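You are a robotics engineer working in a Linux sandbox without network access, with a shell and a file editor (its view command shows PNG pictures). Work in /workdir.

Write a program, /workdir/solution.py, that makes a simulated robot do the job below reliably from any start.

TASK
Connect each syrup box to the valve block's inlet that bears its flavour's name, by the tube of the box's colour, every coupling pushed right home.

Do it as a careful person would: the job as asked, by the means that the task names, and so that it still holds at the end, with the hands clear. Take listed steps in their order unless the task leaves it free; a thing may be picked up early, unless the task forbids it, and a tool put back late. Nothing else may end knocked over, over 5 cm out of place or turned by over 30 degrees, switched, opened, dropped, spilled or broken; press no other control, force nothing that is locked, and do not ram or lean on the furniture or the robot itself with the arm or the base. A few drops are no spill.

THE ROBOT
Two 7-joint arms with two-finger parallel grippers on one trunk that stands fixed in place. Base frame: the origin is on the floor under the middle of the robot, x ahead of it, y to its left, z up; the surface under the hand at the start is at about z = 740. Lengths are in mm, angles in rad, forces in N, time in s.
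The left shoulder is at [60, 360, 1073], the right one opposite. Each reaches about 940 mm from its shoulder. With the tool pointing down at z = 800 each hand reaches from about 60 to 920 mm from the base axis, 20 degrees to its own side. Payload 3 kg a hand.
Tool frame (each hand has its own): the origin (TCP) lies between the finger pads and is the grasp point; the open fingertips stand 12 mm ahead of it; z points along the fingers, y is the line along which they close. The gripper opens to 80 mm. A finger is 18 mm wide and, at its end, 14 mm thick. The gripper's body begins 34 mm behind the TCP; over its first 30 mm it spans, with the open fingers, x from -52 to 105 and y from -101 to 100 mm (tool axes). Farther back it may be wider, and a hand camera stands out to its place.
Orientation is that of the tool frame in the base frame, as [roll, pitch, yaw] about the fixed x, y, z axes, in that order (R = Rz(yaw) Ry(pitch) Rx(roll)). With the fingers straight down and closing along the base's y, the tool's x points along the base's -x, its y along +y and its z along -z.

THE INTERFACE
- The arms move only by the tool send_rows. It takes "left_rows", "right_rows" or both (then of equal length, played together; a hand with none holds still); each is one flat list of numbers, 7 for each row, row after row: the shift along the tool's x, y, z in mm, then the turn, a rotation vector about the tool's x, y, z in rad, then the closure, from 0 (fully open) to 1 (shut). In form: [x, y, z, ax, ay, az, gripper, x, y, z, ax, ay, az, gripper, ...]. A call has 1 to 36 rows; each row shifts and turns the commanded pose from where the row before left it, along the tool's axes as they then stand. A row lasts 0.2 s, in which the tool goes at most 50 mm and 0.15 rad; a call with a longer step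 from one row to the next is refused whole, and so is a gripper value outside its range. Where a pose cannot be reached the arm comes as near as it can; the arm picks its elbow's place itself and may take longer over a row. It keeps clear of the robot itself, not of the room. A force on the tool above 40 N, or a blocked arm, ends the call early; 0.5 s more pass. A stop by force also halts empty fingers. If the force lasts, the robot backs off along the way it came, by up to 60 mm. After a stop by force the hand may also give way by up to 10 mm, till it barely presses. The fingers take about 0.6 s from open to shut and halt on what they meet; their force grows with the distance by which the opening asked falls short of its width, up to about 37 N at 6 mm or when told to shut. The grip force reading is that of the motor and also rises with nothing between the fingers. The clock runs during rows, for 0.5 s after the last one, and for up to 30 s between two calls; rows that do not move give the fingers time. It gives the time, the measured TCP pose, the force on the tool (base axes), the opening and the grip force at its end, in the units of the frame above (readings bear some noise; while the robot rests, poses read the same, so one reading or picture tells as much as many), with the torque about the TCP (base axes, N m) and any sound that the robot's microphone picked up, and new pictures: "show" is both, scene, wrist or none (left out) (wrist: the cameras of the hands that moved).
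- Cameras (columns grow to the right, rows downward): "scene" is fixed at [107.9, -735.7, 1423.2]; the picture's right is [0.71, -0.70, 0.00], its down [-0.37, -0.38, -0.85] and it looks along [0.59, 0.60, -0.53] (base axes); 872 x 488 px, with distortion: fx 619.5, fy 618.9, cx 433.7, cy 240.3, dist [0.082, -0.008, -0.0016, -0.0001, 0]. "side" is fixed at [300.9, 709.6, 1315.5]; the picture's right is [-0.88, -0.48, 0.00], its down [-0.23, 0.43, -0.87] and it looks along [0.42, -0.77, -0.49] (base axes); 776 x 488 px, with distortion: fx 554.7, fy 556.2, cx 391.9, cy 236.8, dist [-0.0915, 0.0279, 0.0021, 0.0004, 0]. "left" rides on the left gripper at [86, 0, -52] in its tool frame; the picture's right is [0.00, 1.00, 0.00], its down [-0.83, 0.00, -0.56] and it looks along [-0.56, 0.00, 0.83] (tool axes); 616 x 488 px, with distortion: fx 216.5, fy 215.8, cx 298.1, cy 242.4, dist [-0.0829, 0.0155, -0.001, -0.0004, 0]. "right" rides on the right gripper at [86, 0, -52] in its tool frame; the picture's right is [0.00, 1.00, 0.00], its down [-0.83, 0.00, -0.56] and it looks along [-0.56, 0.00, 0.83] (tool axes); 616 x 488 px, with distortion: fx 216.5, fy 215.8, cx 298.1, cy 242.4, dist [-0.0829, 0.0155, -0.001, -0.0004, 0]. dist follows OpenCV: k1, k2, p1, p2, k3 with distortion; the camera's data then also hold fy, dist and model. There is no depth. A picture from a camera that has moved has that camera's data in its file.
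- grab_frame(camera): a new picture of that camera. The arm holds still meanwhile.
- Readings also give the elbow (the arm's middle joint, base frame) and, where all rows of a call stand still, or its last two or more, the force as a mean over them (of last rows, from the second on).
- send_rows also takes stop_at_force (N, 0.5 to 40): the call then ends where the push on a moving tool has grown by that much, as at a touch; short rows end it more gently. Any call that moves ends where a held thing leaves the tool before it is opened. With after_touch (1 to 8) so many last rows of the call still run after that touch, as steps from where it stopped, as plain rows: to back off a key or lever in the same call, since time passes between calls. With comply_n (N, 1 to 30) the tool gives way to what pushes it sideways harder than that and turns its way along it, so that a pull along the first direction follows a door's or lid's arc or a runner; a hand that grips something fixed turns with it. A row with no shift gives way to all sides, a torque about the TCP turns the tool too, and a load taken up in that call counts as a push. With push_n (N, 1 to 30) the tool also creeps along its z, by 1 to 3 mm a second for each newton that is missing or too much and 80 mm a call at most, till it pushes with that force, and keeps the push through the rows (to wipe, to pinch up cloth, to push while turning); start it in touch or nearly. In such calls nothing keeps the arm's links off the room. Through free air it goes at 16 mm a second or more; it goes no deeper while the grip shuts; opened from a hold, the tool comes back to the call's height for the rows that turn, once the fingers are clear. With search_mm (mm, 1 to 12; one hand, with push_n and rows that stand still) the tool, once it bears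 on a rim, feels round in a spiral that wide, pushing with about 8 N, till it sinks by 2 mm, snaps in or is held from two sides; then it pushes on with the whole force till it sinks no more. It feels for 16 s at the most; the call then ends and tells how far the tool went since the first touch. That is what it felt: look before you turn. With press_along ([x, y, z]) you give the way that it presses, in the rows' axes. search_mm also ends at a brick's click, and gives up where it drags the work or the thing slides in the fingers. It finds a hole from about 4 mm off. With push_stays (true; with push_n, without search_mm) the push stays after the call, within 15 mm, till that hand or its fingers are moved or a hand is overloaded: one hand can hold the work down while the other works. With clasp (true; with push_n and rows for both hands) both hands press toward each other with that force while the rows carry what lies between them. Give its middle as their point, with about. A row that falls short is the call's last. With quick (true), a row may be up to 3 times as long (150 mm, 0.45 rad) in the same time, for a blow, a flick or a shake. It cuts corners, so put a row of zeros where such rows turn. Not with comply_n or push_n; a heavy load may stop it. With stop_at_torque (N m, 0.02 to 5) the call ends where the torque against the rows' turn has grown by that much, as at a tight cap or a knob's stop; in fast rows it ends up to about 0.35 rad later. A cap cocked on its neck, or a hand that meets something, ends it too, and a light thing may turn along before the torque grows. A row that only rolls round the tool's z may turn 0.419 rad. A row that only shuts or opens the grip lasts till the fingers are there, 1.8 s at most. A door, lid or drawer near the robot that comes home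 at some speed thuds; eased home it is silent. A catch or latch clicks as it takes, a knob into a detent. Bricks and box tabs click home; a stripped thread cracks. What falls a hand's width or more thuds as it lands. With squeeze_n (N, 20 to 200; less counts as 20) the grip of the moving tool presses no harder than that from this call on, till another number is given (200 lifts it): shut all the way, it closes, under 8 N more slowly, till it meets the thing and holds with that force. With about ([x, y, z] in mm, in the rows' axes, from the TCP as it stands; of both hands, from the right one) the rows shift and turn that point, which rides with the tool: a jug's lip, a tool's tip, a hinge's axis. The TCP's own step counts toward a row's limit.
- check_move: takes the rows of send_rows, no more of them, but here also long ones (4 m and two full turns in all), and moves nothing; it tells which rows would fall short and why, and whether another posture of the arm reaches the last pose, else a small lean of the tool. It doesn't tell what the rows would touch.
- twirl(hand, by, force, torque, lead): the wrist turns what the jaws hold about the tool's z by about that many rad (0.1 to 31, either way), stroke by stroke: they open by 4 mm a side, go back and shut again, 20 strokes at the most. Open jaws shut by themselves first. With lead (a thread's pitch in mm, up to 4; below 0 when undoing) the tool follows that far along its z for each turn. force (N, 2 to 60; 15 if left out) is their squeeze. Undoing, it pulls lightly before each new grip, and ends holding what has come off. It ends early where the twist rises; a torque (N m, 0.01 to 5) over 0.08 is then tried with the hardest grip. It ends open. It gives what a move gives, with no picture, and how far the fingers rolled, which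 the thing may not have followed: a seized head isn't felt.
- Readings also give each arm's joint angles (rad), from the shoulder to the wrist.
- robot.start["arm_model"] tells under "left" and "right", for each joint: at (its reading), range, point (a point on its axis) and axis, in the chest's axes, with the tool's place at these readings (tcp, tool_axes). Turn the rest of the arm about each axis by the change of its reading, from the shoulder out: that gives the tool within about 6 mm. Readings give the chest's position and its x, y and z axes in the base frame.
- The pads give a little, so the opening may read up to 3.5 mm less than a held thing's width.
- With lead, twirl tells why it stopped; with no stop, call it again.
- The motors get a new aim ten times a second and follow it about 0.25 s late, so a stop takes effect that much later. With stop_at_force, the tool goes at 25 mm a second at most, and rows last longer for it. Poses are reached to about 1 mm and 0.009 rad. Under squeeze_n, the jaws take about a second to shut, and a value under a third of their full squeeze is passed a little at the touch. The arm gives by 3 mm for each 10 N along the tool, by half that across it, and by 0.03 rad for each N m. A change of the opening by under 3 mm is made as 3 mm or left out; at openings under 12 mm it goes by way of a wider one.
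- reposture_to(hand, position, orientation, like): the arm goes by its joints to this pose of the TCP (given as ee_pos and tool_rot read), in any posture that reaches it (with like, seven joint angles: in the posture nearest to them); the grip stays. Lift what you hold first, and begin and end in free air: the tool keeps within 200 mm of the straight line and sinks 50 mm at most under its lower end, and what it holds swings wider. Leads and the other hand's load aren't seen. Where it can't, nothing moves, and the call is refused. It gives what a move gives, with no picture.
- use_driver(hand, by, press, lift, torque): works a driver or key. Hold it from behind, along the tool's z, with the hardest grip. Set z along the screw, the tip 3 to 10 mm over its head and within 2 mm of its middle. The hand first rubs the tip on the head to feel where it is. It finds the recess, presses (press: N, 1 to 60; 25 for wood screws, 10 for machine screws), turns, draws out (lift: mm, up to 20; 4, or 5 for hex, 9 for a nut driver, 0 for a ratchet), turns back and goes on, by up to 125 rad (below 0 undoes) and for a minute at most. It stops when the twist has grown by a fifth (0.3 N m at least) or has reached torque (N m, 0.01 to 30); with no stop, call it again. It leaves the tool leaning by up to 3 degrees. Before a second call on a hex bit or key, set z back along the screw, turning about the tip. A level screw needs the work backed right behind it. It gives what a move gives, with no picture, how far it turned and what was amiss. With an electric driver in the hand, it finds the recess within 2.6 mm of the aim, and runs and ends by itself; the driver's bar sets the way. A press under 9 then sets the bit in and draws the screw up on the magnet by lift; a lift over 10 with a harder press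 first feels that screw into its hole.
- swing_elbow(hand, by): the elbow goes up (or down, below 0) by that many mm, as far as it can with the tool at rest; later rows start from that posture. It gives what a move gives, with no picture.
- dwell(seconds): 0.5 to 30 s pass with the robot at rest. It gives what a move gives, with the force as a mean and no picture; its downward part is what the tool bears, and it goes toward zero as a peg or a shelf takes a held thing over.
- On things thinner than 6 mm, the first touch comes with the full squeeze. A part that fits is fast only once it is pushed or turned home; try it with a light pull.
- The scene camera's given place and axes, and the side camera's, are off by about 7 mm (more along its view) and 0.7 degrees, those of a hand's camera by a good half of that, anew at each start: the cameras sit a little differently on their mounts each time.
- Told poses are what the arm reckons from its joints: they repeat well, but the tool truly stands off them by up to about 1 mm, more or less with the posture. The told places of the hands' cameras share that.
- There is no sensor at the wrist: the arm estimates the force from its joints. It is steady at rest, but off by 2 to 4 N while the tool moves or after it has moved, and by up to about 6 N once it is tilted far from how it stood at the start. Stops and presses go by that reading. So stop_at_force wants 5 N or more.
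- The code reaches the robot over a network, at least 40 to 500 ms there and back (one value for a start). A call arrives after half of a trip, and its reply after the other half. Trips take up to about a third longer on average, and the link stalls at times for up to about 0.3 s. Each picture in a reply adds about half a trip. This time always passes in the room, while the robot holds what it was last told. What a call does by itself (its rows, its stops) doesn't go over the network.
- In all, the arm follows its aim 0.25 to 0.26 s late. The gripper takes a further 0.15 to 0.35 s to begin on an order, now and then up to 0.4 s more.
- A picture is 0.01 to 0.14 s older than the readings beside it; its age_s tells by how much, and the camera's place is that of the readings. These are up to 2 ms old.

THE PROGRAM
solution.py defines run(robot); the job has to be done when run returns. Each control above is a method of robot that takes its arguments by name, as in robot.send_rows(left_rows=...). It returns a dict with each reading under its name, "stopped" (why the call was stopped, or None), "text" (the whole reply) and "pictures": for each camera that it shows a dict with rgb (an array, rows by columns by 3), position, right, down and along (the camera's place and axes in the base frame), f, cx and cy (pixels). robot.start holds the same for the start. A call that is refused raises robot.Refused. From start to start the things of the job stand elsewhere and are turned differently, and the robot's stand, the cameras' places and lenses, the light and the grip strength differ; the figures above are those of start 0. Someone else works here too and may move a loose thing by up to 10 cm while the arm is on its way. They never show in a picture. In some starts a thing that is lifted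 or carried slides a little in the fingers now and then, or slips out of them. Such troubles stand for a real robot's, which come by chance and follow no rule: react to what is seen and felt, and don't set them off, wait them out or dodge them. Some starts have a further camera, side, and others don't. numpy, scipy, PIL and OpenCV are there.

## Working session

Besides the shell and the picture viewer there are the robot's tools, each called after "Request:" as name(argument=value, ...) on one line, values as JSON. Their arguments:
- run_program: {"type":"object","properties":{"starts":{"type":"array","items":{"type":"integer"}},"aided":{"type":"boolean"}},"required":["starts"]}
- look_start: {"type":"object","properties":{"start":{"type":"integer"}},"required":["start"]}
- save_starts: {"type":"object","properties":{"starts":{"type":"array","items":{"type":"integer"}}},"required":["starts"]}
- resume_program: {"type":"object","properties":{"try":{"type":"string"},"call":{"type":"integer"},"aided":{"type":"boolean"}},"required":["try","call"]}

Start 0 reads:
time: 0.0
left_ee_pos: [663.0, 164.8, 1146.6]
left_tool_rot: [3.141, 0.0, -3.14]
left_ft_force: [0.0, 0.0, 0.0]
left_moment: [0.0, 0.0, 0.0]
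left_gripper_width: 79.9
left_grasp_force: 0.1
left_joint angles: [0.243, 0.232, 0.08, 1.571, -0.019, 1.339, 0.326]
left_elbow: [207.2, 317.1, 1361.2]
right_ee_pos: [591.3, -314.2, 1108.2]
right_tool_rot: [-3.141, -0.002, 3.14]
right_ft_force: [0.0, 0.0, 0.0]
right_moment: [0.0, 0.0, 0.0]
right_gripper_width: 79.9
right_grasp_force: 0.1
right_joint angles: [0.065, -0.068, 0.021, 2.051, 0.002, 1.159, 0.086]
right_elbow: [121.0, -354.2, 1393.9]
chest position: [-0.0, 0.2, 1073.2]
chest axes: [[1.0, 0.0, 0.0], [0.0, 1.0, 0.0], [0.0, 0.0, 1.0]]
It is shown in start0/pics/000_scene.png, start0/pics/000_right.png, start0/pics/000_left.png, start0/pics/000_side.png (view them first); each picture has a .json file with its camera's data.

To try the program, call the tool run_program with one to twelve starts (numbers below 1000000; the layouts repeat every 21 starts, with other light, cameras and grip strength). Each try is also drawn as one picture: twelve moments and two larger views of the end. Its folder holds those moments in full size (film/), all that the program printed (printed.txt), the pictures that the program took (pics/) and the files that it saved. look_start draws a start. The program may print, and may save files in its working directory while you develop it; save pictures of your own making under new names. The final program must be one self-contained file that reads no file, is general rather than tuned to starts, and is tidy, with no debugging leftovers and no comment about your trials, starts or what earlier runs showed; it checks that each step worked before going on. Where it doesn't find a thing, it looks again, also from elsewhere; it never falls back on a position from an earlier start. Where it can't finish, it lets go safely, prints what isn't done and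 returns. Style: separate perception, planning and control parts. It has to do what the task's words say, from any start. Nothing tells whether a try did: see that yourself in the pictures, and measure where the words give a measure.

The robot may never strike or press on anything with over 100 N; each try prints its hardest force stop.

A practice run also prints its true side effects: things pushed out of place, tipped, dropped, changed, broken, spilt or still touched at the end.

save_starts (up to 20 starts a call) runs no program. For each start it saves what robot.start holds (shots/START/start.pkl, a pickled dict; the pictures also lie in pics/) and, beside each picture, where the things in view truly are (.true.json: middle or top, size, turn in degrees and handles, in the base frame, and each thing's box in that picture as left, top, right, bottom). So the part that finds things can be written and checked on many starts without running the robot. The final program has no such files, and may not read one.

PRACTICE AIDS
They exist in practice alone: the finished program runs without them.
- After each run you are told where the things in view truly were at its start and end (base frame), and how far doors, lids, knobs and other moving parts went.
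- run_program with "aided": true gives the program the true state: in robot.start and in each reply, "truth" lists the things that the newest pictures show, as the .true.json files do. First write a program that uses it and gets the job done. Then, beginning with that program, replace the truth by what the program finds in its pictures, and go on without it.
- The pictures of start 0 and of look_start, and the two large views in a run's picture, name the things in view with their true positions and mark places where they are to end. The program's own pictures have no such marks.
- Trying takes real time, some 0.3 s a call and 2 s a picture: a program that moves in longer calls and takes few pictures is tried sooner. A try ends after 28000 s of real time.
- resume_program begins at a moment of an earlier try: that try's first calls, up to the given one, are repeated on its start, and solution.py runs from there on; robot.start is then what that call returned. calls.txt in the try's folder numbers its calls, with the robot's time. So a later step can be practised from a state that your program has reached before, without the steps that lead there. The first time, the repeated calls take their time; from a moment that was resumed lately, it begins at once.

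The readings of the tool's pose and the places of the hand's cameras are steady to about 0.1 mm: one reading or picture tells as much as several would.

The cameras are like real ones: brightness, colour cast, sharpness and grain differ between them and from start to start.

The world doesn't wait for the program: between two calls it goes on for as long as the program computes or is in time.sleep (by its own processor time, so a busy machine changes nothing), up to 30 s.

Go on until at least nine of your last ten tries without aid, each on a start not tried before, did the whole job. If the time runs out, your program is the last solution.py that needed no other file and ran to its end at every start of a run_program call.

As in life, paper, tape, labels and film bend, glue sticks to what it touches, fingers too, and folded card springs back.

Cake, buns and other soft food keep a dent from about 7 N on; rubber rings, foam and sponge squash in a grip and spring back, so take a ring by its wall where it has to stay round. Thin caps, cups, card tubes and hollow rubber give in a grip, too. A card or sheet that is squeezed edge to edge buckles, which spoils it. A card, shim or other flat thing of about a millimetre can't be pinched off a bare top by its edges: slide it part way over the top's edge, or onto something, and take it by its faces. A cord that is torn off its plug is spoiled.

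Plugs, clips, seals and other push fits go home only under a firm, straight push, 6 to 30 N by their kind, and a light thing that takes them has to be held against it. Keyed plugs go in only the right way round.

```bash
cd /workdir; ls -laR . | head -50; cat start0/pics/*.json; nproc; free -g; python3 -c "import cv2, numpy, scipy; print(cv2.__version__, numpy.__version__, scipy.__version__)"; pip list 2>/dev/null
```

```text
.:
total 16
drwxr-xr-x  4 agent agent 4096 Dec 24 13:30 .
drwxr-xr-x 22 root  root  4096 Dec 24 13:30 ..
drwxr-xr-x  2 agent agent 4096 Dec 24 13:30 pics
drwxr-xr-x  3 agent agent 4096 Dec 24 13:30 start0

./pics:
total 8
drwxr-xr-x 2 agent agent 4096 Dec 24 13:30 .
drwxr-xr-x 4 agent agent 4096 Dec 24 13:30 ..

./start0:
total 12
drwxr-xr-x 3 agent agent 4096 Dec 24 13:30 .
drwxr-xr-x 4 agent agent 4096 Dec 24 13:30 ..
drwxr-xr-x 2 agent agent 4096 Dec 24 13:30 pics

./start0/pics:
total 2036
drwxr-xr-x 2 agent agent   4096 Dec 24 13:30 .
drwxr-xr-x 3 agent agent   4096 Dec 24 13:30 ..
-rw-r--r-- 1 agent agent    272 Jan  1  1970 000_left.json
-rw-r--r-- 1 agent agent 451514 Jan  1  1970 000_left.png
-rw-r--r-- 1 agent agent    274 Jan  1  1970 000_right.json
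-rw-r--r-- 1 agent agent 467998 Jan  1  1970 000_right.png
-rw-r--r-- 1 agent agent    274 Jan  1  1970 000_scene.json
-rw-r--r-- 1 agent agent 599249 Jan  1  1970 000_scene.png
-rw-r--r-- 1 agent agent    274 Jan  1  1970 000_side.json
-rw-r--r-- 1 agent agent 532027 Jan  1  1970 000_side.png
{"position": [576.4, 165.0, 1199.2], "right": [-0.0019, 1.0, 0.0009], "down": [0.8277, 0.0011, 0.5612], "along": [0.5612, 0.0018, -0.8277], "f": 216.5, "cx": 298.1, "cy": 242.4, "fy": 215.8, "dist": [-0.0829, 0.0155, -0.001, -0.0004, 0], "model": "radial", "age_s": 0.041}{"position": [505.3, -313.6, 1161.3], "right": [0.0018, 1.0, 0.0009], "down": [0.8286, -0.0021, 0.5599], "along": [0.5599, -0.0002, -0.8286], "f": 216.5, "cx": 298.1, "cy": 242.4, "fy": 215.8, "dist": [-0.0829, 0.0155, -0.001, -0.0004, 0], "model": "radial", "age_s": 0.042}{"position": [107.9, -735.7, 1423.2], "right": [0.7137, -0.7004, 0.0], "down": [-0.373, -0.3801, -0.8464], "along": [0.5928, 0.6041, -0.5326], "f": 619.5, "cx": 433.7, "cy": 240.3, "fy": 618.9, "dist": [0.082, -0.008, -0.0016, -0.0001, 0], "model": "radial", "age_s": 0.104}{"position": [300.9, 709.6, 1315.5], "right": [-0.879, -0.4768, 0.0], "down": [-0.2324, 0.4284, -0.8732], "along": [0.4164, -0.7676, -0.4873], "f": 554.7, "cx": 391.9, "cy": 236.8, "fy": 556.2, "dist": [-0.0915, 0.0279, 0.0021, 0.0004, 0], "model": "radial", "age_s": 0.084}2
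               total        used        free      shared  buff/cache   available
Mem:               3           0           3           0           0           3
Swap:              0           0           0
4.12.0 2.3.5 1.16.1
```

View /workdir/start0/pics/000_scene.png

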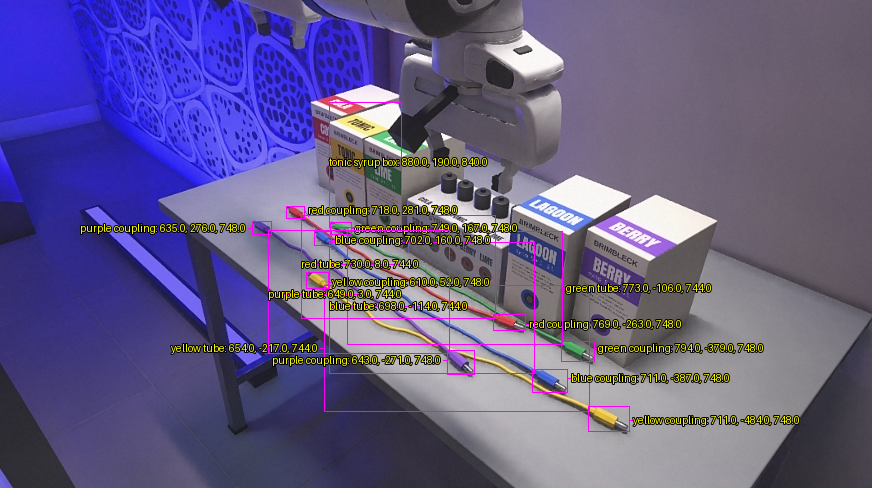

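View /workdir/start0/pics/000_right.png

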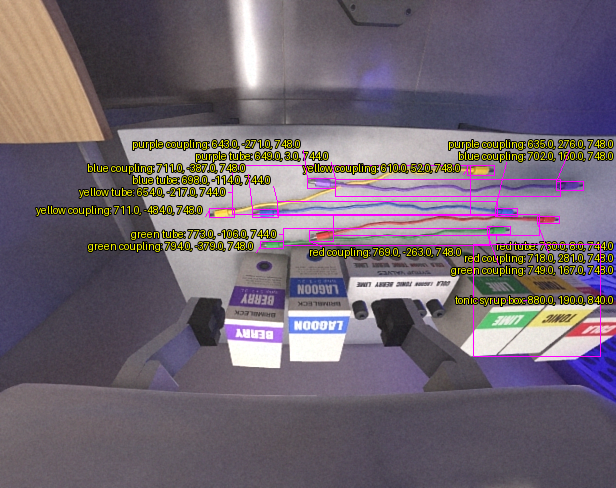

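View /workdir/start0/pics/000_left.png

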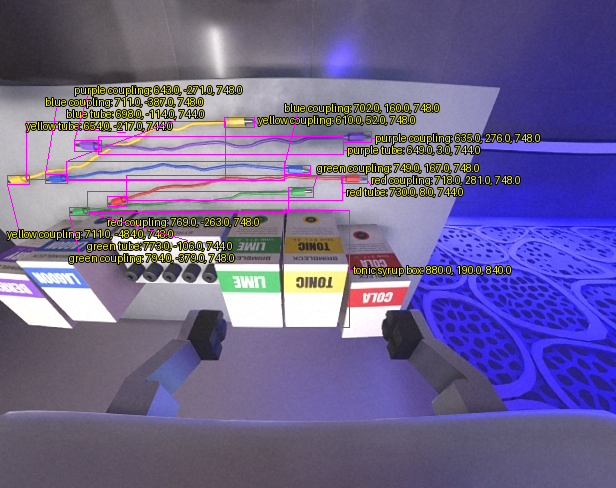

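View /workdir/start0/pics/000_side.png

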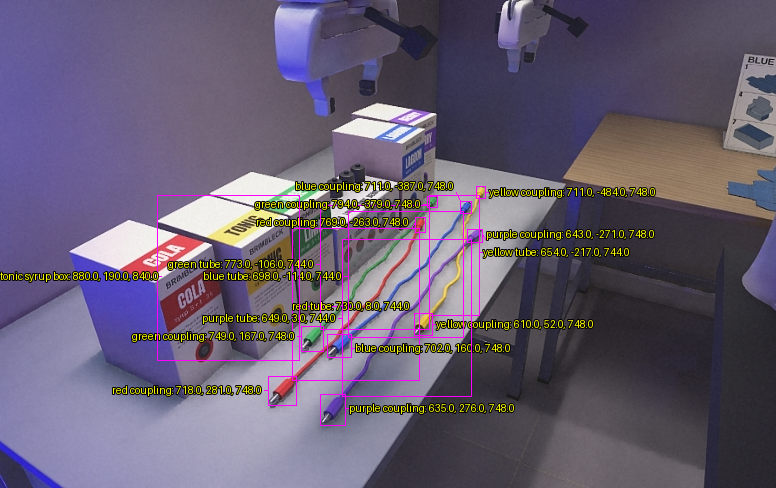

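Request:
save_starts(starts=[0,1,2,3,4,5,6,7,8,9,10,11,12,13,14,15,16,17,18,19])

```text
shots/0: start.pkl, pics/000_scene.true.json, pics/000_right.true.json, pics/000_left.true.json, pics/000_side.true.json
shots/1: start.pkl, pics/000_scene.true.json, pics/000_right.true.json, pics/000_left.true.json, pics/000_side.true.json
shots/2: start.pkl, pics/000_scene.true.json, pics/000_right.true.json, pics/000_left.true.json, pics/000_side.true.json
shots/3: start.pkl, pics/000_scene.true.json, pics/000_right.true.json, pics/000_left.true.json, pics/000_side.true.json
shots/4: start.pkl, pics/000_scene.true.json, pics/000_right.true.json, pics/000_left.true.json, pics/000_side.true.json
shots/5: start.pkl, pics/000_scene.true.json, pics/000_right.true.json, pics/000_left.true.json, pics/000_side.true.json
shots/6: start.pkl, pics/000_scene.true.json, pics/000_right.true.json, pics/000_left.true.json, pics/000_side.true.json
shots/7: start.pkl, pics/000_scene.true.json, pics/000_right.true.json, pics/000_left.true.json, pics/000_side.true.json
shots/8: start.pkl, pics/000_scene.true.json, pics/000_right.true.json, pics/000_left.true.json, pics/000_side.true.json
shots/9: start.pkl, pics/000_scene.true.json, pics/000_right.true.json, pics/000_left.true.json, pics/000_side.true.json
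shots/10: start.pkl, pics/000_scene.true.json, pics/000_right.true.json, pics/000_left.true.json, pics/000_side.true.json
shots/11: start.pkl, pics/000_scene.true.json, pics/000_right.true.json, pics/000_left.true.json, pics/000_side.true.json
shots/12: start.pkl, pics/000_scene.true.json, pics/000_right.true.json, pics/000_left.true.json, pics/000_side.true.json
shots/13: start.pkl, pics/000_scene.true.json, pics/000_right.true.json, pics/000_left.true.json, pics/000_side.true.json
shots/14: start.pkl, pics/000_scene.true.json, pics/000_right.true.json, pics/000_left.true.json, pics/000_side.true.json
shots/15: start.pkl, pics/000_scene.true.json, pics/000_right.true.json, pics/000_left.true.json, pics/000_side.true.json
shots/16: start.pkl, pics/000_scene.true.json, pics/000_right.true.json, pics/000_left.true.json, pics/000_side.true.json
shots/17: start.pkl, pics/000_scene.true.json, pics/000_right.true.json, pics/000_left.true.json, pics/000_side.true.json
shots/18: start.pkl, pics/000_scene.true.json, pics/000_right.true.json, pics/000_left.true.json, pics/000_side.true.json
shots/19: start.pkl, pics/000_scene.true.json, pics/000_right.true.json, pics/000_left.true.json, pics/000_side.true.json
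```

```bash
cd /workdir; ls shots/0 shots/0/pics; for f in shots/0/pics/*.true.json; do echo $f; cat $f; echo; done; python3 -c "
import pickle
d=pickle.load(open('shots/0/start.pkl','rb'))
for k,v in d.items():
    if k=='pictures':
        for c,p in v.items(): print(c,{a:(b if a!='rgb' else b.shape) for a,b in p.items()})
    else: print(k,v)
"
```

```text
shots/0:
pics
start.pkl

shots/0/pics:
000_left.json
000_left.png
000_left.true.json
000_right.json
000_right.png
000_right.true.json
000_scene.json
000_scene.png
000_scene.true.json
000_side.json
000_side.png
000_side.true.json
shots/0/pics/000_left.true.json
{"time_s": 0.0, "things": [{"name": "red tube", "centre": [730.0, 8.0, 744.0], "corners": [[719.0, 256.0, 748.0], [719.0, 256.0, 748.0], [762.0, -239.0, 748.0], [762.0, -239.0, 748.0]], "top_z": 748.0, "box": [126, 175, 342, 200]}, {"name": "red coupling", "centre": [718.0, 281.0, 748.0], "size": [16.0, 16.0, 54.0], "yaw": 100.0, "tilt": 90, "foot_top_z": [740.0, 756.0], "box": [341, 175, 367, 183]}, {"name": "red coupling", "centre": [769.0, -263.0, 748.0], "size": [16.0, 16.0, 54.0], "yaw": 71.0, "tilt": 90, "foot_top_z": [740.0, 756.0], "box": [107, 196, 127, 206]}, {"name": "yellow tube", "centre": [654.0, -217.0, 744.0], "corners": [[610.0, 27.0, 748.0], [610.0, 27.0, 748.0], [707.0, -460.0, 748.0], [707.0, -460.0, 748.0]], "top_z": 748.0, "box": [26, 121, 225, 179]}, {"name": "yellow coupling", "centre": [610.0, 52.0, 748.0], "size": [16.0, 16.0, 54.0], "yaw": 9.0, "tilt": 90, "foot_top_z": [740.0, 756.0], "box": [224, 117, 254, 127]}, {"name": "yellow coupling", "centre": [711.0, -484.0, 748.0], "size": [16.0, 16.0, 54.0], "yaw": 50.0, "tilt": 90, "foot_top_z": [740.0, 756.0], "box": [7, 175, 29, 184]}, {"name": "green tube", "centre": [773.0, -106.0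, 744.0], "corners": [[752.0, 142.0, 748.0], [752.0, 142.0, 748.0], [792.0, -354.0, 748.0], [792.0, -354.0, 748.0]], "top_z": 748.0, "box": [87, 191, 288, 212]}, {"name": "green coupling", "centre": [749.0, 167.0, 748.0], "size": [16.0, 16.0, 54.0], "yaw": 91.0, "tilt": 90, "foot_top_z": [740.0, 756.0], "box": [288, 187, 313, 197]}, {"name": "green coupling", "centre": [794.0, -379.0, 748.0], "size": [16.0, 16.0, 54.0], "yaw": 15.0, "tilt": 90, "foot_top_z": [740.0, 756.0], "box": [69, 207, 89, 215]}, {"name": "blue tube", "centre": [698.0, -114.0, 744.0], "corners": [[700.0, 135.0, 748.0], [700.0, 135.0, 748.0], [710.0, -362.0, 748.0], [710.0, -362.0, 748.0]], "top_z": 748.0, "box": [66, 161, 284, 180]}, {"name": "blue coupling", "centre": [702.0, 160.0, 748.0], "size": [16.0, 16.0, 54.0], "yaw": 43.0, "tilt": 90, "foot_top_z": [740.0, 756.0], "box": [284, 165, 310, 174]}, {"name": "blue coupling", "centre": [711.0, -387.0, 748.0], "size": [16.0, 16.0, 54.0], "yaw": 48.0, "tilt": 90, "foot_top_z": [740.0, 756.0], "box": [45, 174, 67, 183]}, {"name": "purple tube", "centre": [649.0, 3.0, 744.0], "corners": [[637.0, 251.0, 748.0], [637.0, 251.0, 748.0], [646.0, -246.0, 749.0], [646.0, -246.0, 749.0]], "top_z": 749.0, "box": [98, 136, 343, 154]}, {"name": "purple coupling", "centre": [635.0, 276.0, 748.0], "size": [16.0, 16.0, 54.0], "yaw": 17.0, "tilt": 90, "foot_top_z": [740.0, 756.0], "box": [343, 131, 371, 142]}, {"name": "purple coupling", "centre": [643.0, -271.0, 748.0], "size": [16.0, 16.0, 54.0], "yaw": -95.0, "tilt": 88, "foot_top_z": [739.0, 757.0], "box": [74, 140, 101, 151]}, {"name": "tonic syrup box", "centre": [880.0, 190.0, 840.0], "size": [105.0, 170.0, 200.0], "yaw": -90.0, "tilt": 0, "foot_top_z": [740.0, 940.0], "box": [283, 210, 349, 327]}]}
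shots/0/pics/000_right.true.json
{"time_s": 0.0, "things": [{"name": "red tube", "centre": [730.0, 8.0, 744.0], "corners": [[719.0, 256.0, 748.0], [719.0, 256.0, 748.0], [762.0, -239.0, 748.0], [762.0, -239.0, 748.0]], "top_z": 748.0, "box": [333, 214, 539, 235]}, {"name": "red coupling", "centre": [718.0, 281.0, 748.0], "size": [16.0, 16.0, 54.0], "yaw": 100.0, "tilt": 90, "foot_top_z": [740.0, 756.0], "box": [537, 216, 559, 223]}, {"name": "red coupling", "centre": [769.0, -263.0, 748.0], "size": [16.0, 16.0, 54.0], "yaw": 71.0, "tilt": 90, "foot_top_z": [740.0, 756.0], "box": [309, 230, 333, 241]}, {"name": "yellow tube", "centre": [654.0, -217.0, 744.0], "corners": [[610.0, 27.0, 748.0], [610.0, 27.0, 748.0], [707.0, -460.0, 748.0], [707.0, -460.0, 748.0]], "top_z": 748.0, "box": [232, 165, 470, 214]}, {"name": "yellow coupling", "centre": [610.0, 52.0, 748.0], "size": [16.0, 16.0, 54.0], "yaw": 9.0, "tilt": 90, "foot_top_z": [740.0, 756.0], "box": [467, 165, 494, 175]}, {"name": "yellow coupling", "centre": [711.0, -484.0, 748.0], "size": [16.0, 16.0, 54.0], "yaw": 50.0, "tilt": 90, "foot_top_z": [740.0, 756.0], "box": [209, 208, 234, 217]}, {"name": "green tube", "centre": [773.0, -106.0, 744.0], "corners": [[752.0, 142.0, 748.0], [752.0, 142.0, 748.0], [792.0, -354.0, 748.0], [792.0, -354.0, 748.0]], "top_z": 748.0, "box": [283, 228, 489, 245]}, {"name": "green coupling", "centre": [749.0, 167.0, 748.0], "size": [16.0, 16.0, 54.0], "yaw": 91.0, "tilt": 90, "foot_top_z": [740.0, 756.0], "box": [487, 226, 510, 234]}, {"name": "green coupling", "centre": [794.0, -379.0, 748.0], "size": [16.0, 16.0, 54.0], "yaw": 15.0, "tilt": 90, "foot_top_z": [740.0, 756.0], "box": [260, 241, 283, 248]}, {"name": "blue tube", "centre": [698.0, -114.0, 744.0], "corners": [[700.0, 135.0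, 748.0], [700.0, 135.0, 748.0], [710.0, -362.0, 748.0], [710.0, -362.0, 748.0]], "top_z": 748.0, "box": [277, 201, 497, 215]}, {"name": "blue coupling", "centre": [702.0, 160.0, 748.0], "size": [16.0, 16.0, 54.0], "yaw": 43.0, "tilt": 90, "foot_top_z": [740.0, 756.0], "box": [495, 208, 517, 216]}, {"name": "blue coupling", "centre": [711.0, -387.0, 748.0], "size": [16.0, 16.0, 54.0], "yaw": 48.0, "tilt": 90, "foot_top_z": [740.0, 756.0], "box": [252, 209, 278, 217]}, {"name": "purple tube", "centre": [649.0, 3.0, 744.0], "corners": [[637.0, 251.0, 748.0], [637.0, 251.0, 748.0], [646.0, -246.0, 749.0], [646.0, -246.0, 749.0]], "top_z": 749.0, "box": [335, 179, 560, 196]}, {"name": "purple coupling", "centre": [635.0, 276.0, 748.0], "size": [16.0, 16.0, 54.0], "yaw": 17.0, "tilt": 90, "foot_top_z": [740.0, 756.0], "box": [556, 181, 583, 190]}, {"name": "purple coupling", "centre": [643.0, -271.0, 748.0], "size": [16.0, 16.0, 54.0], "yaw": -95.0, "tilt": 88, "foot_top_z": [739.0, 757.0], "box": [307, 178, 335, 188]}, {"name": "tonic syrup box", "centre": [880.0, 190.0, 840.0], "size": [105.0, 170.0, 200.0], "yaw": -90.0, "tilt": 0, "foot_top_z": [740.0, 940.0], "box": [473, 244, 600, 356]}]}
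shots/0/pics/000_scene.true.json
{"time_s": 0.0, "things": [{"name": "red tube", "centre": [730.0, 8.0, 744.0], "corners": [[719.0, 256.0, 748.0], [719.0, 256.0, 748.0], [762.0, -239.0, 748.0], [762.0, -239.0, 748.0]], "top_z": 748.0, "box": [301, 215, 495, 318]}, {"name": "red coupling", "centre": [718.0, 281.0, 748.0], "size": [16.0, 16.0, 54.0], "yaw": 100.0, "tilt": 90, "foot_top_z": [740.0, 756.0], "box": [286, 206, 304, 218]}, {"name": "red coupling", "centre": [769.0, -263.0, 748.0], "size": [16.0, 16.0, 54.0], "yaw": 71.0, "tilt": 90, "foot_top_z": [740.0, 756.0], "box": [493, 314, 525, 330]}, {"name": "yellow tube", "centre": [654.0, -217.0, 744.0], "corners": [[610.0, 27.0, 748.0], [610.0, 27.0, 748.0], [707.0, -460.0, 748.0], [707.0, -460.0, 748.0]], "top_z": 748.0, "box": [324, 285, 589, 411]}, {"name": "yellow coupling", "centre": [610.0, 52.0, 748.0], "size": [16.0, 16.0, 54.0], "yaw": 9.0, "tilt": 90, "foot_top_z": [740.0, 756.0], "box": [306, 272, 328, 288]}, {"name": "yellow coupling", "centre": [711.0, -484.0, 748.0], "size": [16.0, 16.0, 54.0], "yaw": 50.0, "tilt": 90, "foot_top_z": [740.0, 756.0], "box": [588, 406, 629, 431]}, {"name": "green tube", "centre": [773.0, -106.0, 744.0], "corners": [[752.0, 142.0, 748.0], [752.0, 142.0, 748.0], [792.0, -354.0, 748.0], [792.0, -354.0, 748.0]], "top_z": 748.0, "box": [347, 231, 562, 344]}, {"name": "green coupling", "centre": [749.0, 167.0, 748.0], "size": [16.0, 16.0, 54.0], "yaw": 91.0, "tilt": 90, "foot_top_z": [740.0, 756.0], "box": [330, 222, 351, 234]}, {"name": "green coupling", "centre": [794.0, -379.0, 748.0], "size": [16.0, 16.0, 54.0], "yaw": 15.0, "tilt": 90, "foot_top_z": [740.0, 756.0], "box": [561, 341, 594, 361]}, {"name": "blue tube", "centre": [698.0, -114.0, 744.0], "corners": [[700.0, 135.0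, 748.0], [700.0, 135.0, 748.0], [710.0, -362.0, 748.0], [710.0, -362.0, 748.0]], "top_z": 748.0, "box": [329, 242, 534, 373]}, {"name": "blue coupling", "centre": [702.0, 160.0, 748.0], "size": [16.0, 16.0, 54.0], "yaw": 43.0, "tilt": 90, "foot_top_z": [740.0, 756.0], "box": [314, 231, 331, 245]}, {"name": "blue coupling", "centre": [711.0, -387.0, 748.0], "size": [16.0, 16.0, 54.0], "yaw": 48.0, "tilt": 90, "foot_top_z": [740.0, 756.0], "box": [532, 369, 567, 392]}, {"name": "purple tube", "centre": [649.0, 3.0, 744.0], "corners": [[637.0, 251.0, 748.0], [637.0, 251.0, 748.0], [646.0, -246.0, 749.0], [646.0, -246.0, 749.0]], "top_z": 749.0, "box": [268, 230, 449, 353]}, {"name": "purple coupling", "centre": [635.0, 276.0, 748.0], "size": [16.0, 16.0, 54.0], "yaw": 17.0, "tilt": 90, "foot_top_z": [740.0, 756.0], "box": [252, 221, 271, 234]}, {"name": "purple coupling", "centre": [643.0, -271.0, 748.0], "size": [16.0, 16.0, 54.0], "yaw": -95.0, "tilt": 88, "foot_top_z": [739.0, 757.0], "box": [447, 350, 474, 374]}, {"name": "tonic syrup box", "centre": [880.0, 190.0, 840.0], "size": [105.0, 170.0, 200.0], "yaw": -90.0, "tilt": 0, "foot_top_z": [740.0, 940.0], "box": [329, 102, 401, 227]}]}
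shots/0/pics/000_side.true.json
{"time_s": 0.0, "things": [{"name": "red tube", "centre": [730.0, 8.0, 744.0], "corners": [[719.0, 256.0, 748.0], [719.0, 256.0, 748.0], [762.0, -239.0, 748.0], [762.0, -239.0, 748.0]], "top_z": 748.0, "box": [292, 228, 419, 380]}, {"name": "red coupling", "centre": [718.0, 281.0, 748.0], "size": [16.0, 16.0, 54.0], "yaw": 100.0, "tilt": 90, "foot_top_z": [740.0, 756.0], "box": [268, 376, 296, 405]}, {"name": "red coupling", "centre": [769.0, -263.0, 748.0], "size": [16.0, 16.0, 54.0], "yaw": 71.0, "tilt": 90, "foot_top_z": [740.0, 756.0], "box": [415, 217, 425, 232]}, {"name": "yellow tube", "centre": [654.0, -217.0, 744.0], "corners": [[610.0, 27.0, 748.0], [610.0, 27.0, 748.0], [707.0, -460.0, 748.0], [707.0, -460.0, 748.0]], "top_z": 748.0, "box": [429, 195, 479, 315]}, {"name": "yellow coupling", "centre": [610.0, 52.0, 748.0], "size": [16.0, 16.0, 54.0], "yaw": 9.0, "tilt": 90, "foot_top_z": [740.0, 756.0], "box": [414, 313, 432, 335]}, {"name": "yellow coupling", "centre": [711.0, -484.0, 748.0], "size": [16.0, 16.0, 54.0], "yaw": 50.0, "tilt": 90, "foot_top_z": [740.0, 756.0], "box": [476, 186, 485, 198]}, {"name": "green tube", "centre": [773.0, -106.0, 744.0], "corners": [[752.0, 142.0, 748.0], [752.0, 142.0, 748.0], [792.0, -354.0, 748.0], [792.0, -354.0, 748.0]], "top_z": 748.0, "box": [320, 205, 429, 329]}, {"name": "green coupling", "centre": [749.0, 167.0, 748.0], "size": [16.0, 16.0, 54.0], "yaw": 91.0, "tilt": 90, "foot_top_z": [740.0, 756.0], "box": [301, 326, 323, 351]}, {"name": "green coupling", "centre": [794.0, -379.0, 748.0], "size": [16.0, 16.0, 54.0], "yaw": 15.0, "tilt": 90, "foot_top_z": [740.0, 756.0], "box": [427, 196, 437, 207]}, {"name": "blue tube", "centre": [698.0, -114.0, 744.0], "corners": [[700.0, 135.0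, 748.0], [700.0, 135.0, 748.0], [710.0, -362.0, 748.0], [710.0, -362.0, 748.0]], "top_z": 748.0, "box": [348, 211, 463, 337]}, {"name": "blue coupling", "centre": [702.0, 160.0, 748.0], "size": [16.0, 16.0, 54.0], "yaw": 43.0, "tilt": 90, "foot_top_z": [740.0, 756.0], "box": [327, 334, 351, 357]}, {"name": "blue coupling", "centre": [711.0, -387.0, 748.0], "size": [16.0, 16.0, 54.0], "yaw": 48.0, "tilt": 90, "foot_top_z": [740.0, 756.0], "box": [460, 201, 471, 213]}, {"name": "purple tube", "centre": [649.0, 3.0, 744.0], "corners": [[637.0, 251.0, 748.0], [637.0, 251.0, 748.0], [646.0, -246.0, 749.0], [646.0, -246.0, 749.0]], "top_z": 749.0, "box": [342, 239, 471, 396]}, {"name": "purple coupling", "centre": [635.0, 276.0, 748.0], "size": [16.0, 16.0, 54.0], "yaw": 17.0, "tilt": 90, "foot_top_z": [740.0, 756.0], "box": [320, 394, 345, 425]}, {"name": "purple coupling", "centre": [643.0, -271.0, 748.0], "size": [16.0, 16.0, 54.0], "yaw": -95.0, "tilt": 88, "foot_top_z": [739.0, 757.0], "box": [467, 229, 482, 242]}, {"name": "tonic syrup box", "centre": [880.0, 190.0, 840.0], "size": [105.0, 170.0, 200.0], "yaw": -90.0, "tilt": 0, "foot_top_z": [740.0, 940.0], "box": [157, 195, 299, 360]}]}
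stopped None
text time: 0.0
left_ee_pos: [663.0, 164.8, 1146.6]
left_tool_rot: [3.141, 0.0, -3.14]
left_ft_force: [0.0, 0.0, 0.0]
left_moment: [0.0, 0.0, 0.0]
left_gripper_width: 79.9
left_grasp_force: 0.1
left_joint angles: [0.243, 0.232, 0.08, 1.571, -0.019, 1.339, 0.326]
left_elbow: [207.2, 317.1, 1361.2]
right_ee_pos: [591.3, -314.2, 1108.2]
right_tool_rot: [-3.141, -0.002, 3.14]
right_ft_force: [0.0, 0.0, 0.0]
right_moment: [0.0, 0.0, 0.0]
right_gripper_width: 79.9
right_grasp_force: 0.1
right_joint angles: [0.065, -0.068, 0.021, 2.051, 0.002, 1.159, 0.086]
right_elbow: [121.0, -354.2, 1393.9]
chest position: [-0.0, 0.2, 1073.2]
chest axes: [[1.0, 0.0, 0.0], [0.0, 1.0, 0.0], [0.0, 0.0, 1.0]]
time 0.0
left_ee_pos [663.0, 164.8, 1146.6]
left_tool_rot [3.141, 0.0, -3.14]
left_ft_force [0.0, 0.0, 0.0]
left_moment [0.0, 0.0, 0.0]
left_gripper_width 79.9
left_grasp_force 0.1
left_joint angles [0.243, 0.232, 0.08, 1.571, -0.019, 1.339, 0.326]
left_elbow [207.2, 317.1, 1361.2]
right_ee_pos [591.3, -314.2, 1108.2]
right_tool_rot [-3.141, -0.002, 3.14]
right_ft_force [0.0, 0.0, 0.0]
right_moment [0.0, 0.0, 0.0]
right_gripper_width 79.9
right_grasp_force 0.1
right_joint angles [0.065, -0.068, 0.021, 2.051, 0.002, 1.159, 0.086]
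right_elbow [121.0, -354.2, 1393.9]
chest position [-0.0, 0.2, 1073.2]
chest axes [[1.0, 0.0, 0.0], [0.0, 1.0, 0.0], [0.0, 0.0, 1.0]]
scene {'position': array([ 107.9, -735.7, 1423.2]), 'right': array([ 0.7137, -0.7004,  0.    ]), 'down': array([-0.373 , -0.3801, -0.8464]), 'along': array([ 0.5928,  0.6041, -0.5326]), 'f': 619.5, 'cx': 433.7, 'cy': 240.3, 'fy': 618.9, 'dist': array([ 0.082 , -0.008 , -0.0016, -0.0001,  0.    ]), 'model': 'radial', 'age_s': 0.104, 'rgb': (488, 872, 3)}
right {'position': array([ 505.3, -313.6, 1161.3]), 'right': array([1.8e-03, 1.0e+00, 9.0e-04]), 'down': array([ 0.8286, -0.0021,  0.5599]), 'along': array([ 5.599e-01, -2.000e-04, -8.286e-01]), 'f': 216.5, 'cx': 298.1, 'cy': 242.4, 'fy': 215.8, 'dist': array([-0.0829,  0.0155, -0.001 , -0.0004,  0.    ]), 'model': 'radial', 'age_s': 0.042, 'rgb': (488, 616, 3)}
left {'position': array([ 576.4,  165. , 1199.2]), 'right': array([-1.9e-03,  1.0e+00,  9.0e-04]), 'down': array([0.8277, 0.0011, 0.5612]), 'along': array([ 0.5612,  0.0018, -0.8277]), 'f': 216.5, 'cx': 298.1, 'cy': 242.4, 'fy': 215.8, 'dist': array([-0.0829,  0.0155, -0.001 , -0.0004,  0.    ]), 'model': 'radial', 'age_s': 0.041, 'rgb': (488, 616, 3)}
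side {'position': array([ 300.9,  709.6, 1315.5]), 'right': array([-0.879 , -0.4768,  0.    ]), 'down': array([-0.2324,  0.4284, -0.8732]), 'along': array([ 0.4164, -0.7676, -0.4873]), 'f': 554.7, 'cx': 391.9, 'cy': 236.8, 'fy': 556.2, 'dist': array([-0.0915,  0.0279,  0.0021,  0.0004,  0.    ]), 'model': 'radial', 'age_s': 0.084, 'rgb': (488, 776, 3)}
arm_model {'left': {'at': [0.2433, 0.23283, 0.07959, 1.57027, -0.01955, 1.33919, 0.32707], 'range': [[-2.86234, 2.86234], [-1.72788, 1.72788], [-2.86234, 2.86234], [0.10472, 3.03687], [-2.86234, 2.86234], [-0.57596, 3.12414], [-3.64774, 2.07694]], 'point': [[60.0, 360.0, 0.0], [60.0, 360.0, 0.0], [130.8, 342.4, 307.5], [206.9, 316.8, 288.5], [579.5, 192.8, 280.6], [579.5, 192.8, 280.6], [662.9, 164.8, 173.6]], 'axis': [[0.0, 0.0, -1.0], [0.2409, 0.9705, 0.0], [-0.224, 0.0556, -0.973], [0.3152, 0.9488, -0.0183], [-0.9223, 0.3108, 0.2295], [0.3195, 0.9476, 0.0007], [-0.0002, -0.0007, 1.0]], 'slides': [False, False, False, False, False, False, False], 'tcp': [662.9, 164.9, 73.6], 'tool_axes': [[-1.0, -0.0018, -0.0002], [-0.0018, 1.0, 0.0007], [0.0002, 0.0007, -1.0]]}, 'right': {'at': [0.06405, -0.06807, 0.02112, 2.05129, 0.00262, 1.15977, 0.0857], 'range': [[-2.86234, 2.86234], [-1.72788, 1.72788], [-2.86234, 2.86234], [0.10472, 3.03687], [-2.86234, 2.86234], [-0.57596, 3.12414], [-3.64774, 2.07694]], 'point': [[60.0, -360.0, 0.0], [60.0, -360.0, 0.0], [38.5, -361.4, 315.3], [120.6, -354.4, 320.9], [504.0, -321.8, 242.5], [504.0, -321.8, 242.5], [591.6, -314.3, 135.4]], 'axis': [[0.0, 0.0, 1.0], [-0.0641, 0.9979, 0.0], [-0.0679, -0.0044, 0.9977], [-0.085, 0.9964, -0.0014], [0.9129, 0.0773, -0.4009], [-0.084, 0.9965, 0.001], [-0.0015, 0.0008, -1.0]], 'slides': [False, False, False, False, False, False, False], 'tcp': [591.4, -314.2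, 35.4], 'tool_axes': [[-1.0, 0.0016, 0.0015], [0.0016, 1.0, 0.0008], [-0.0015, 0.0008, -1.0]]}}
```

View /workdir/shots/0/pics/000_scene.png

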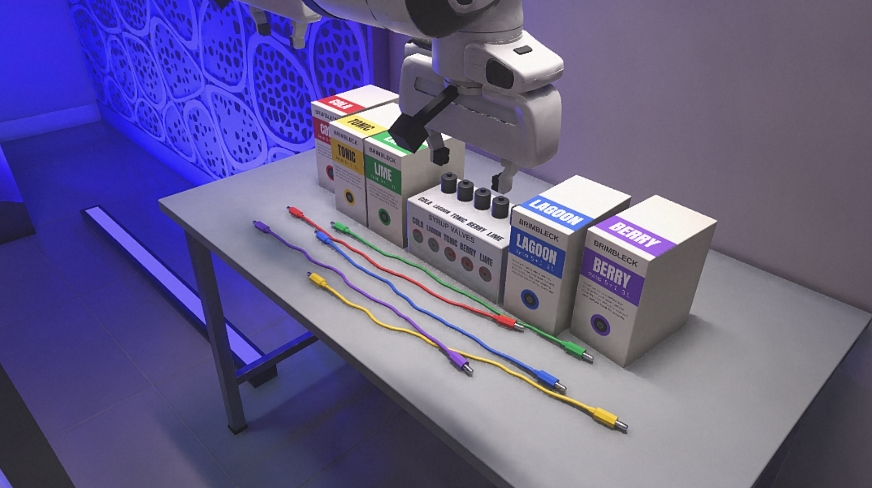

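```bash
cd /workdir; mkdir -p view; cat > sheet.py <<'E'
import cv2,sys,numpy as np
def sheet(files,out,cols=2,scale=1.0,labels=None):
    ims=[]
    for i,f in enumerate(files):
        im=cv2.imread(f) if isinstance(f,str) else f
        im=cv2.resize(im,None,fx=scale,fy=scale,interpolation=cv2.INTER_AREA if scale<1 else cv2.INTER_CUBIC)
        cv2.putText(im,(labels[i] if labels else (f if isinstance(f,str) else '')),(4,14),0,0.5,(0,255,255),1)
        ims.append(im)
    h=max(i.shape[0] for i in ims);w=max(i.shape[1] for i in ims)
    rows=(len(ims)+cols-1)//cols
    S=np.zeros((rows*h,cols*w,3),np.uint8)
    for k,im in enumerate(ims):
        S[k//cols*h:k//cols*h+im.shape[0],k%cols*w:k%cols*w+im.shape[1]]=im
    cv2.imwrite(out,S)
if __name__=='__main__':
    sheet(sys.argv[4:],sys.argv[1],int(sys.argv[2]),float(sys.argv[3]))
E
python3 sheet.py view/a.jpg 2 1 shots/{1,2,3,4,5,6}/pics/000_scene.png; python3 sheet.py view/b.jpg 3 0.75 shots/{7,8,9,10,11,12,13,14,15,16,17,18}/pics/000_scene.png
```

```text
(no output)
```

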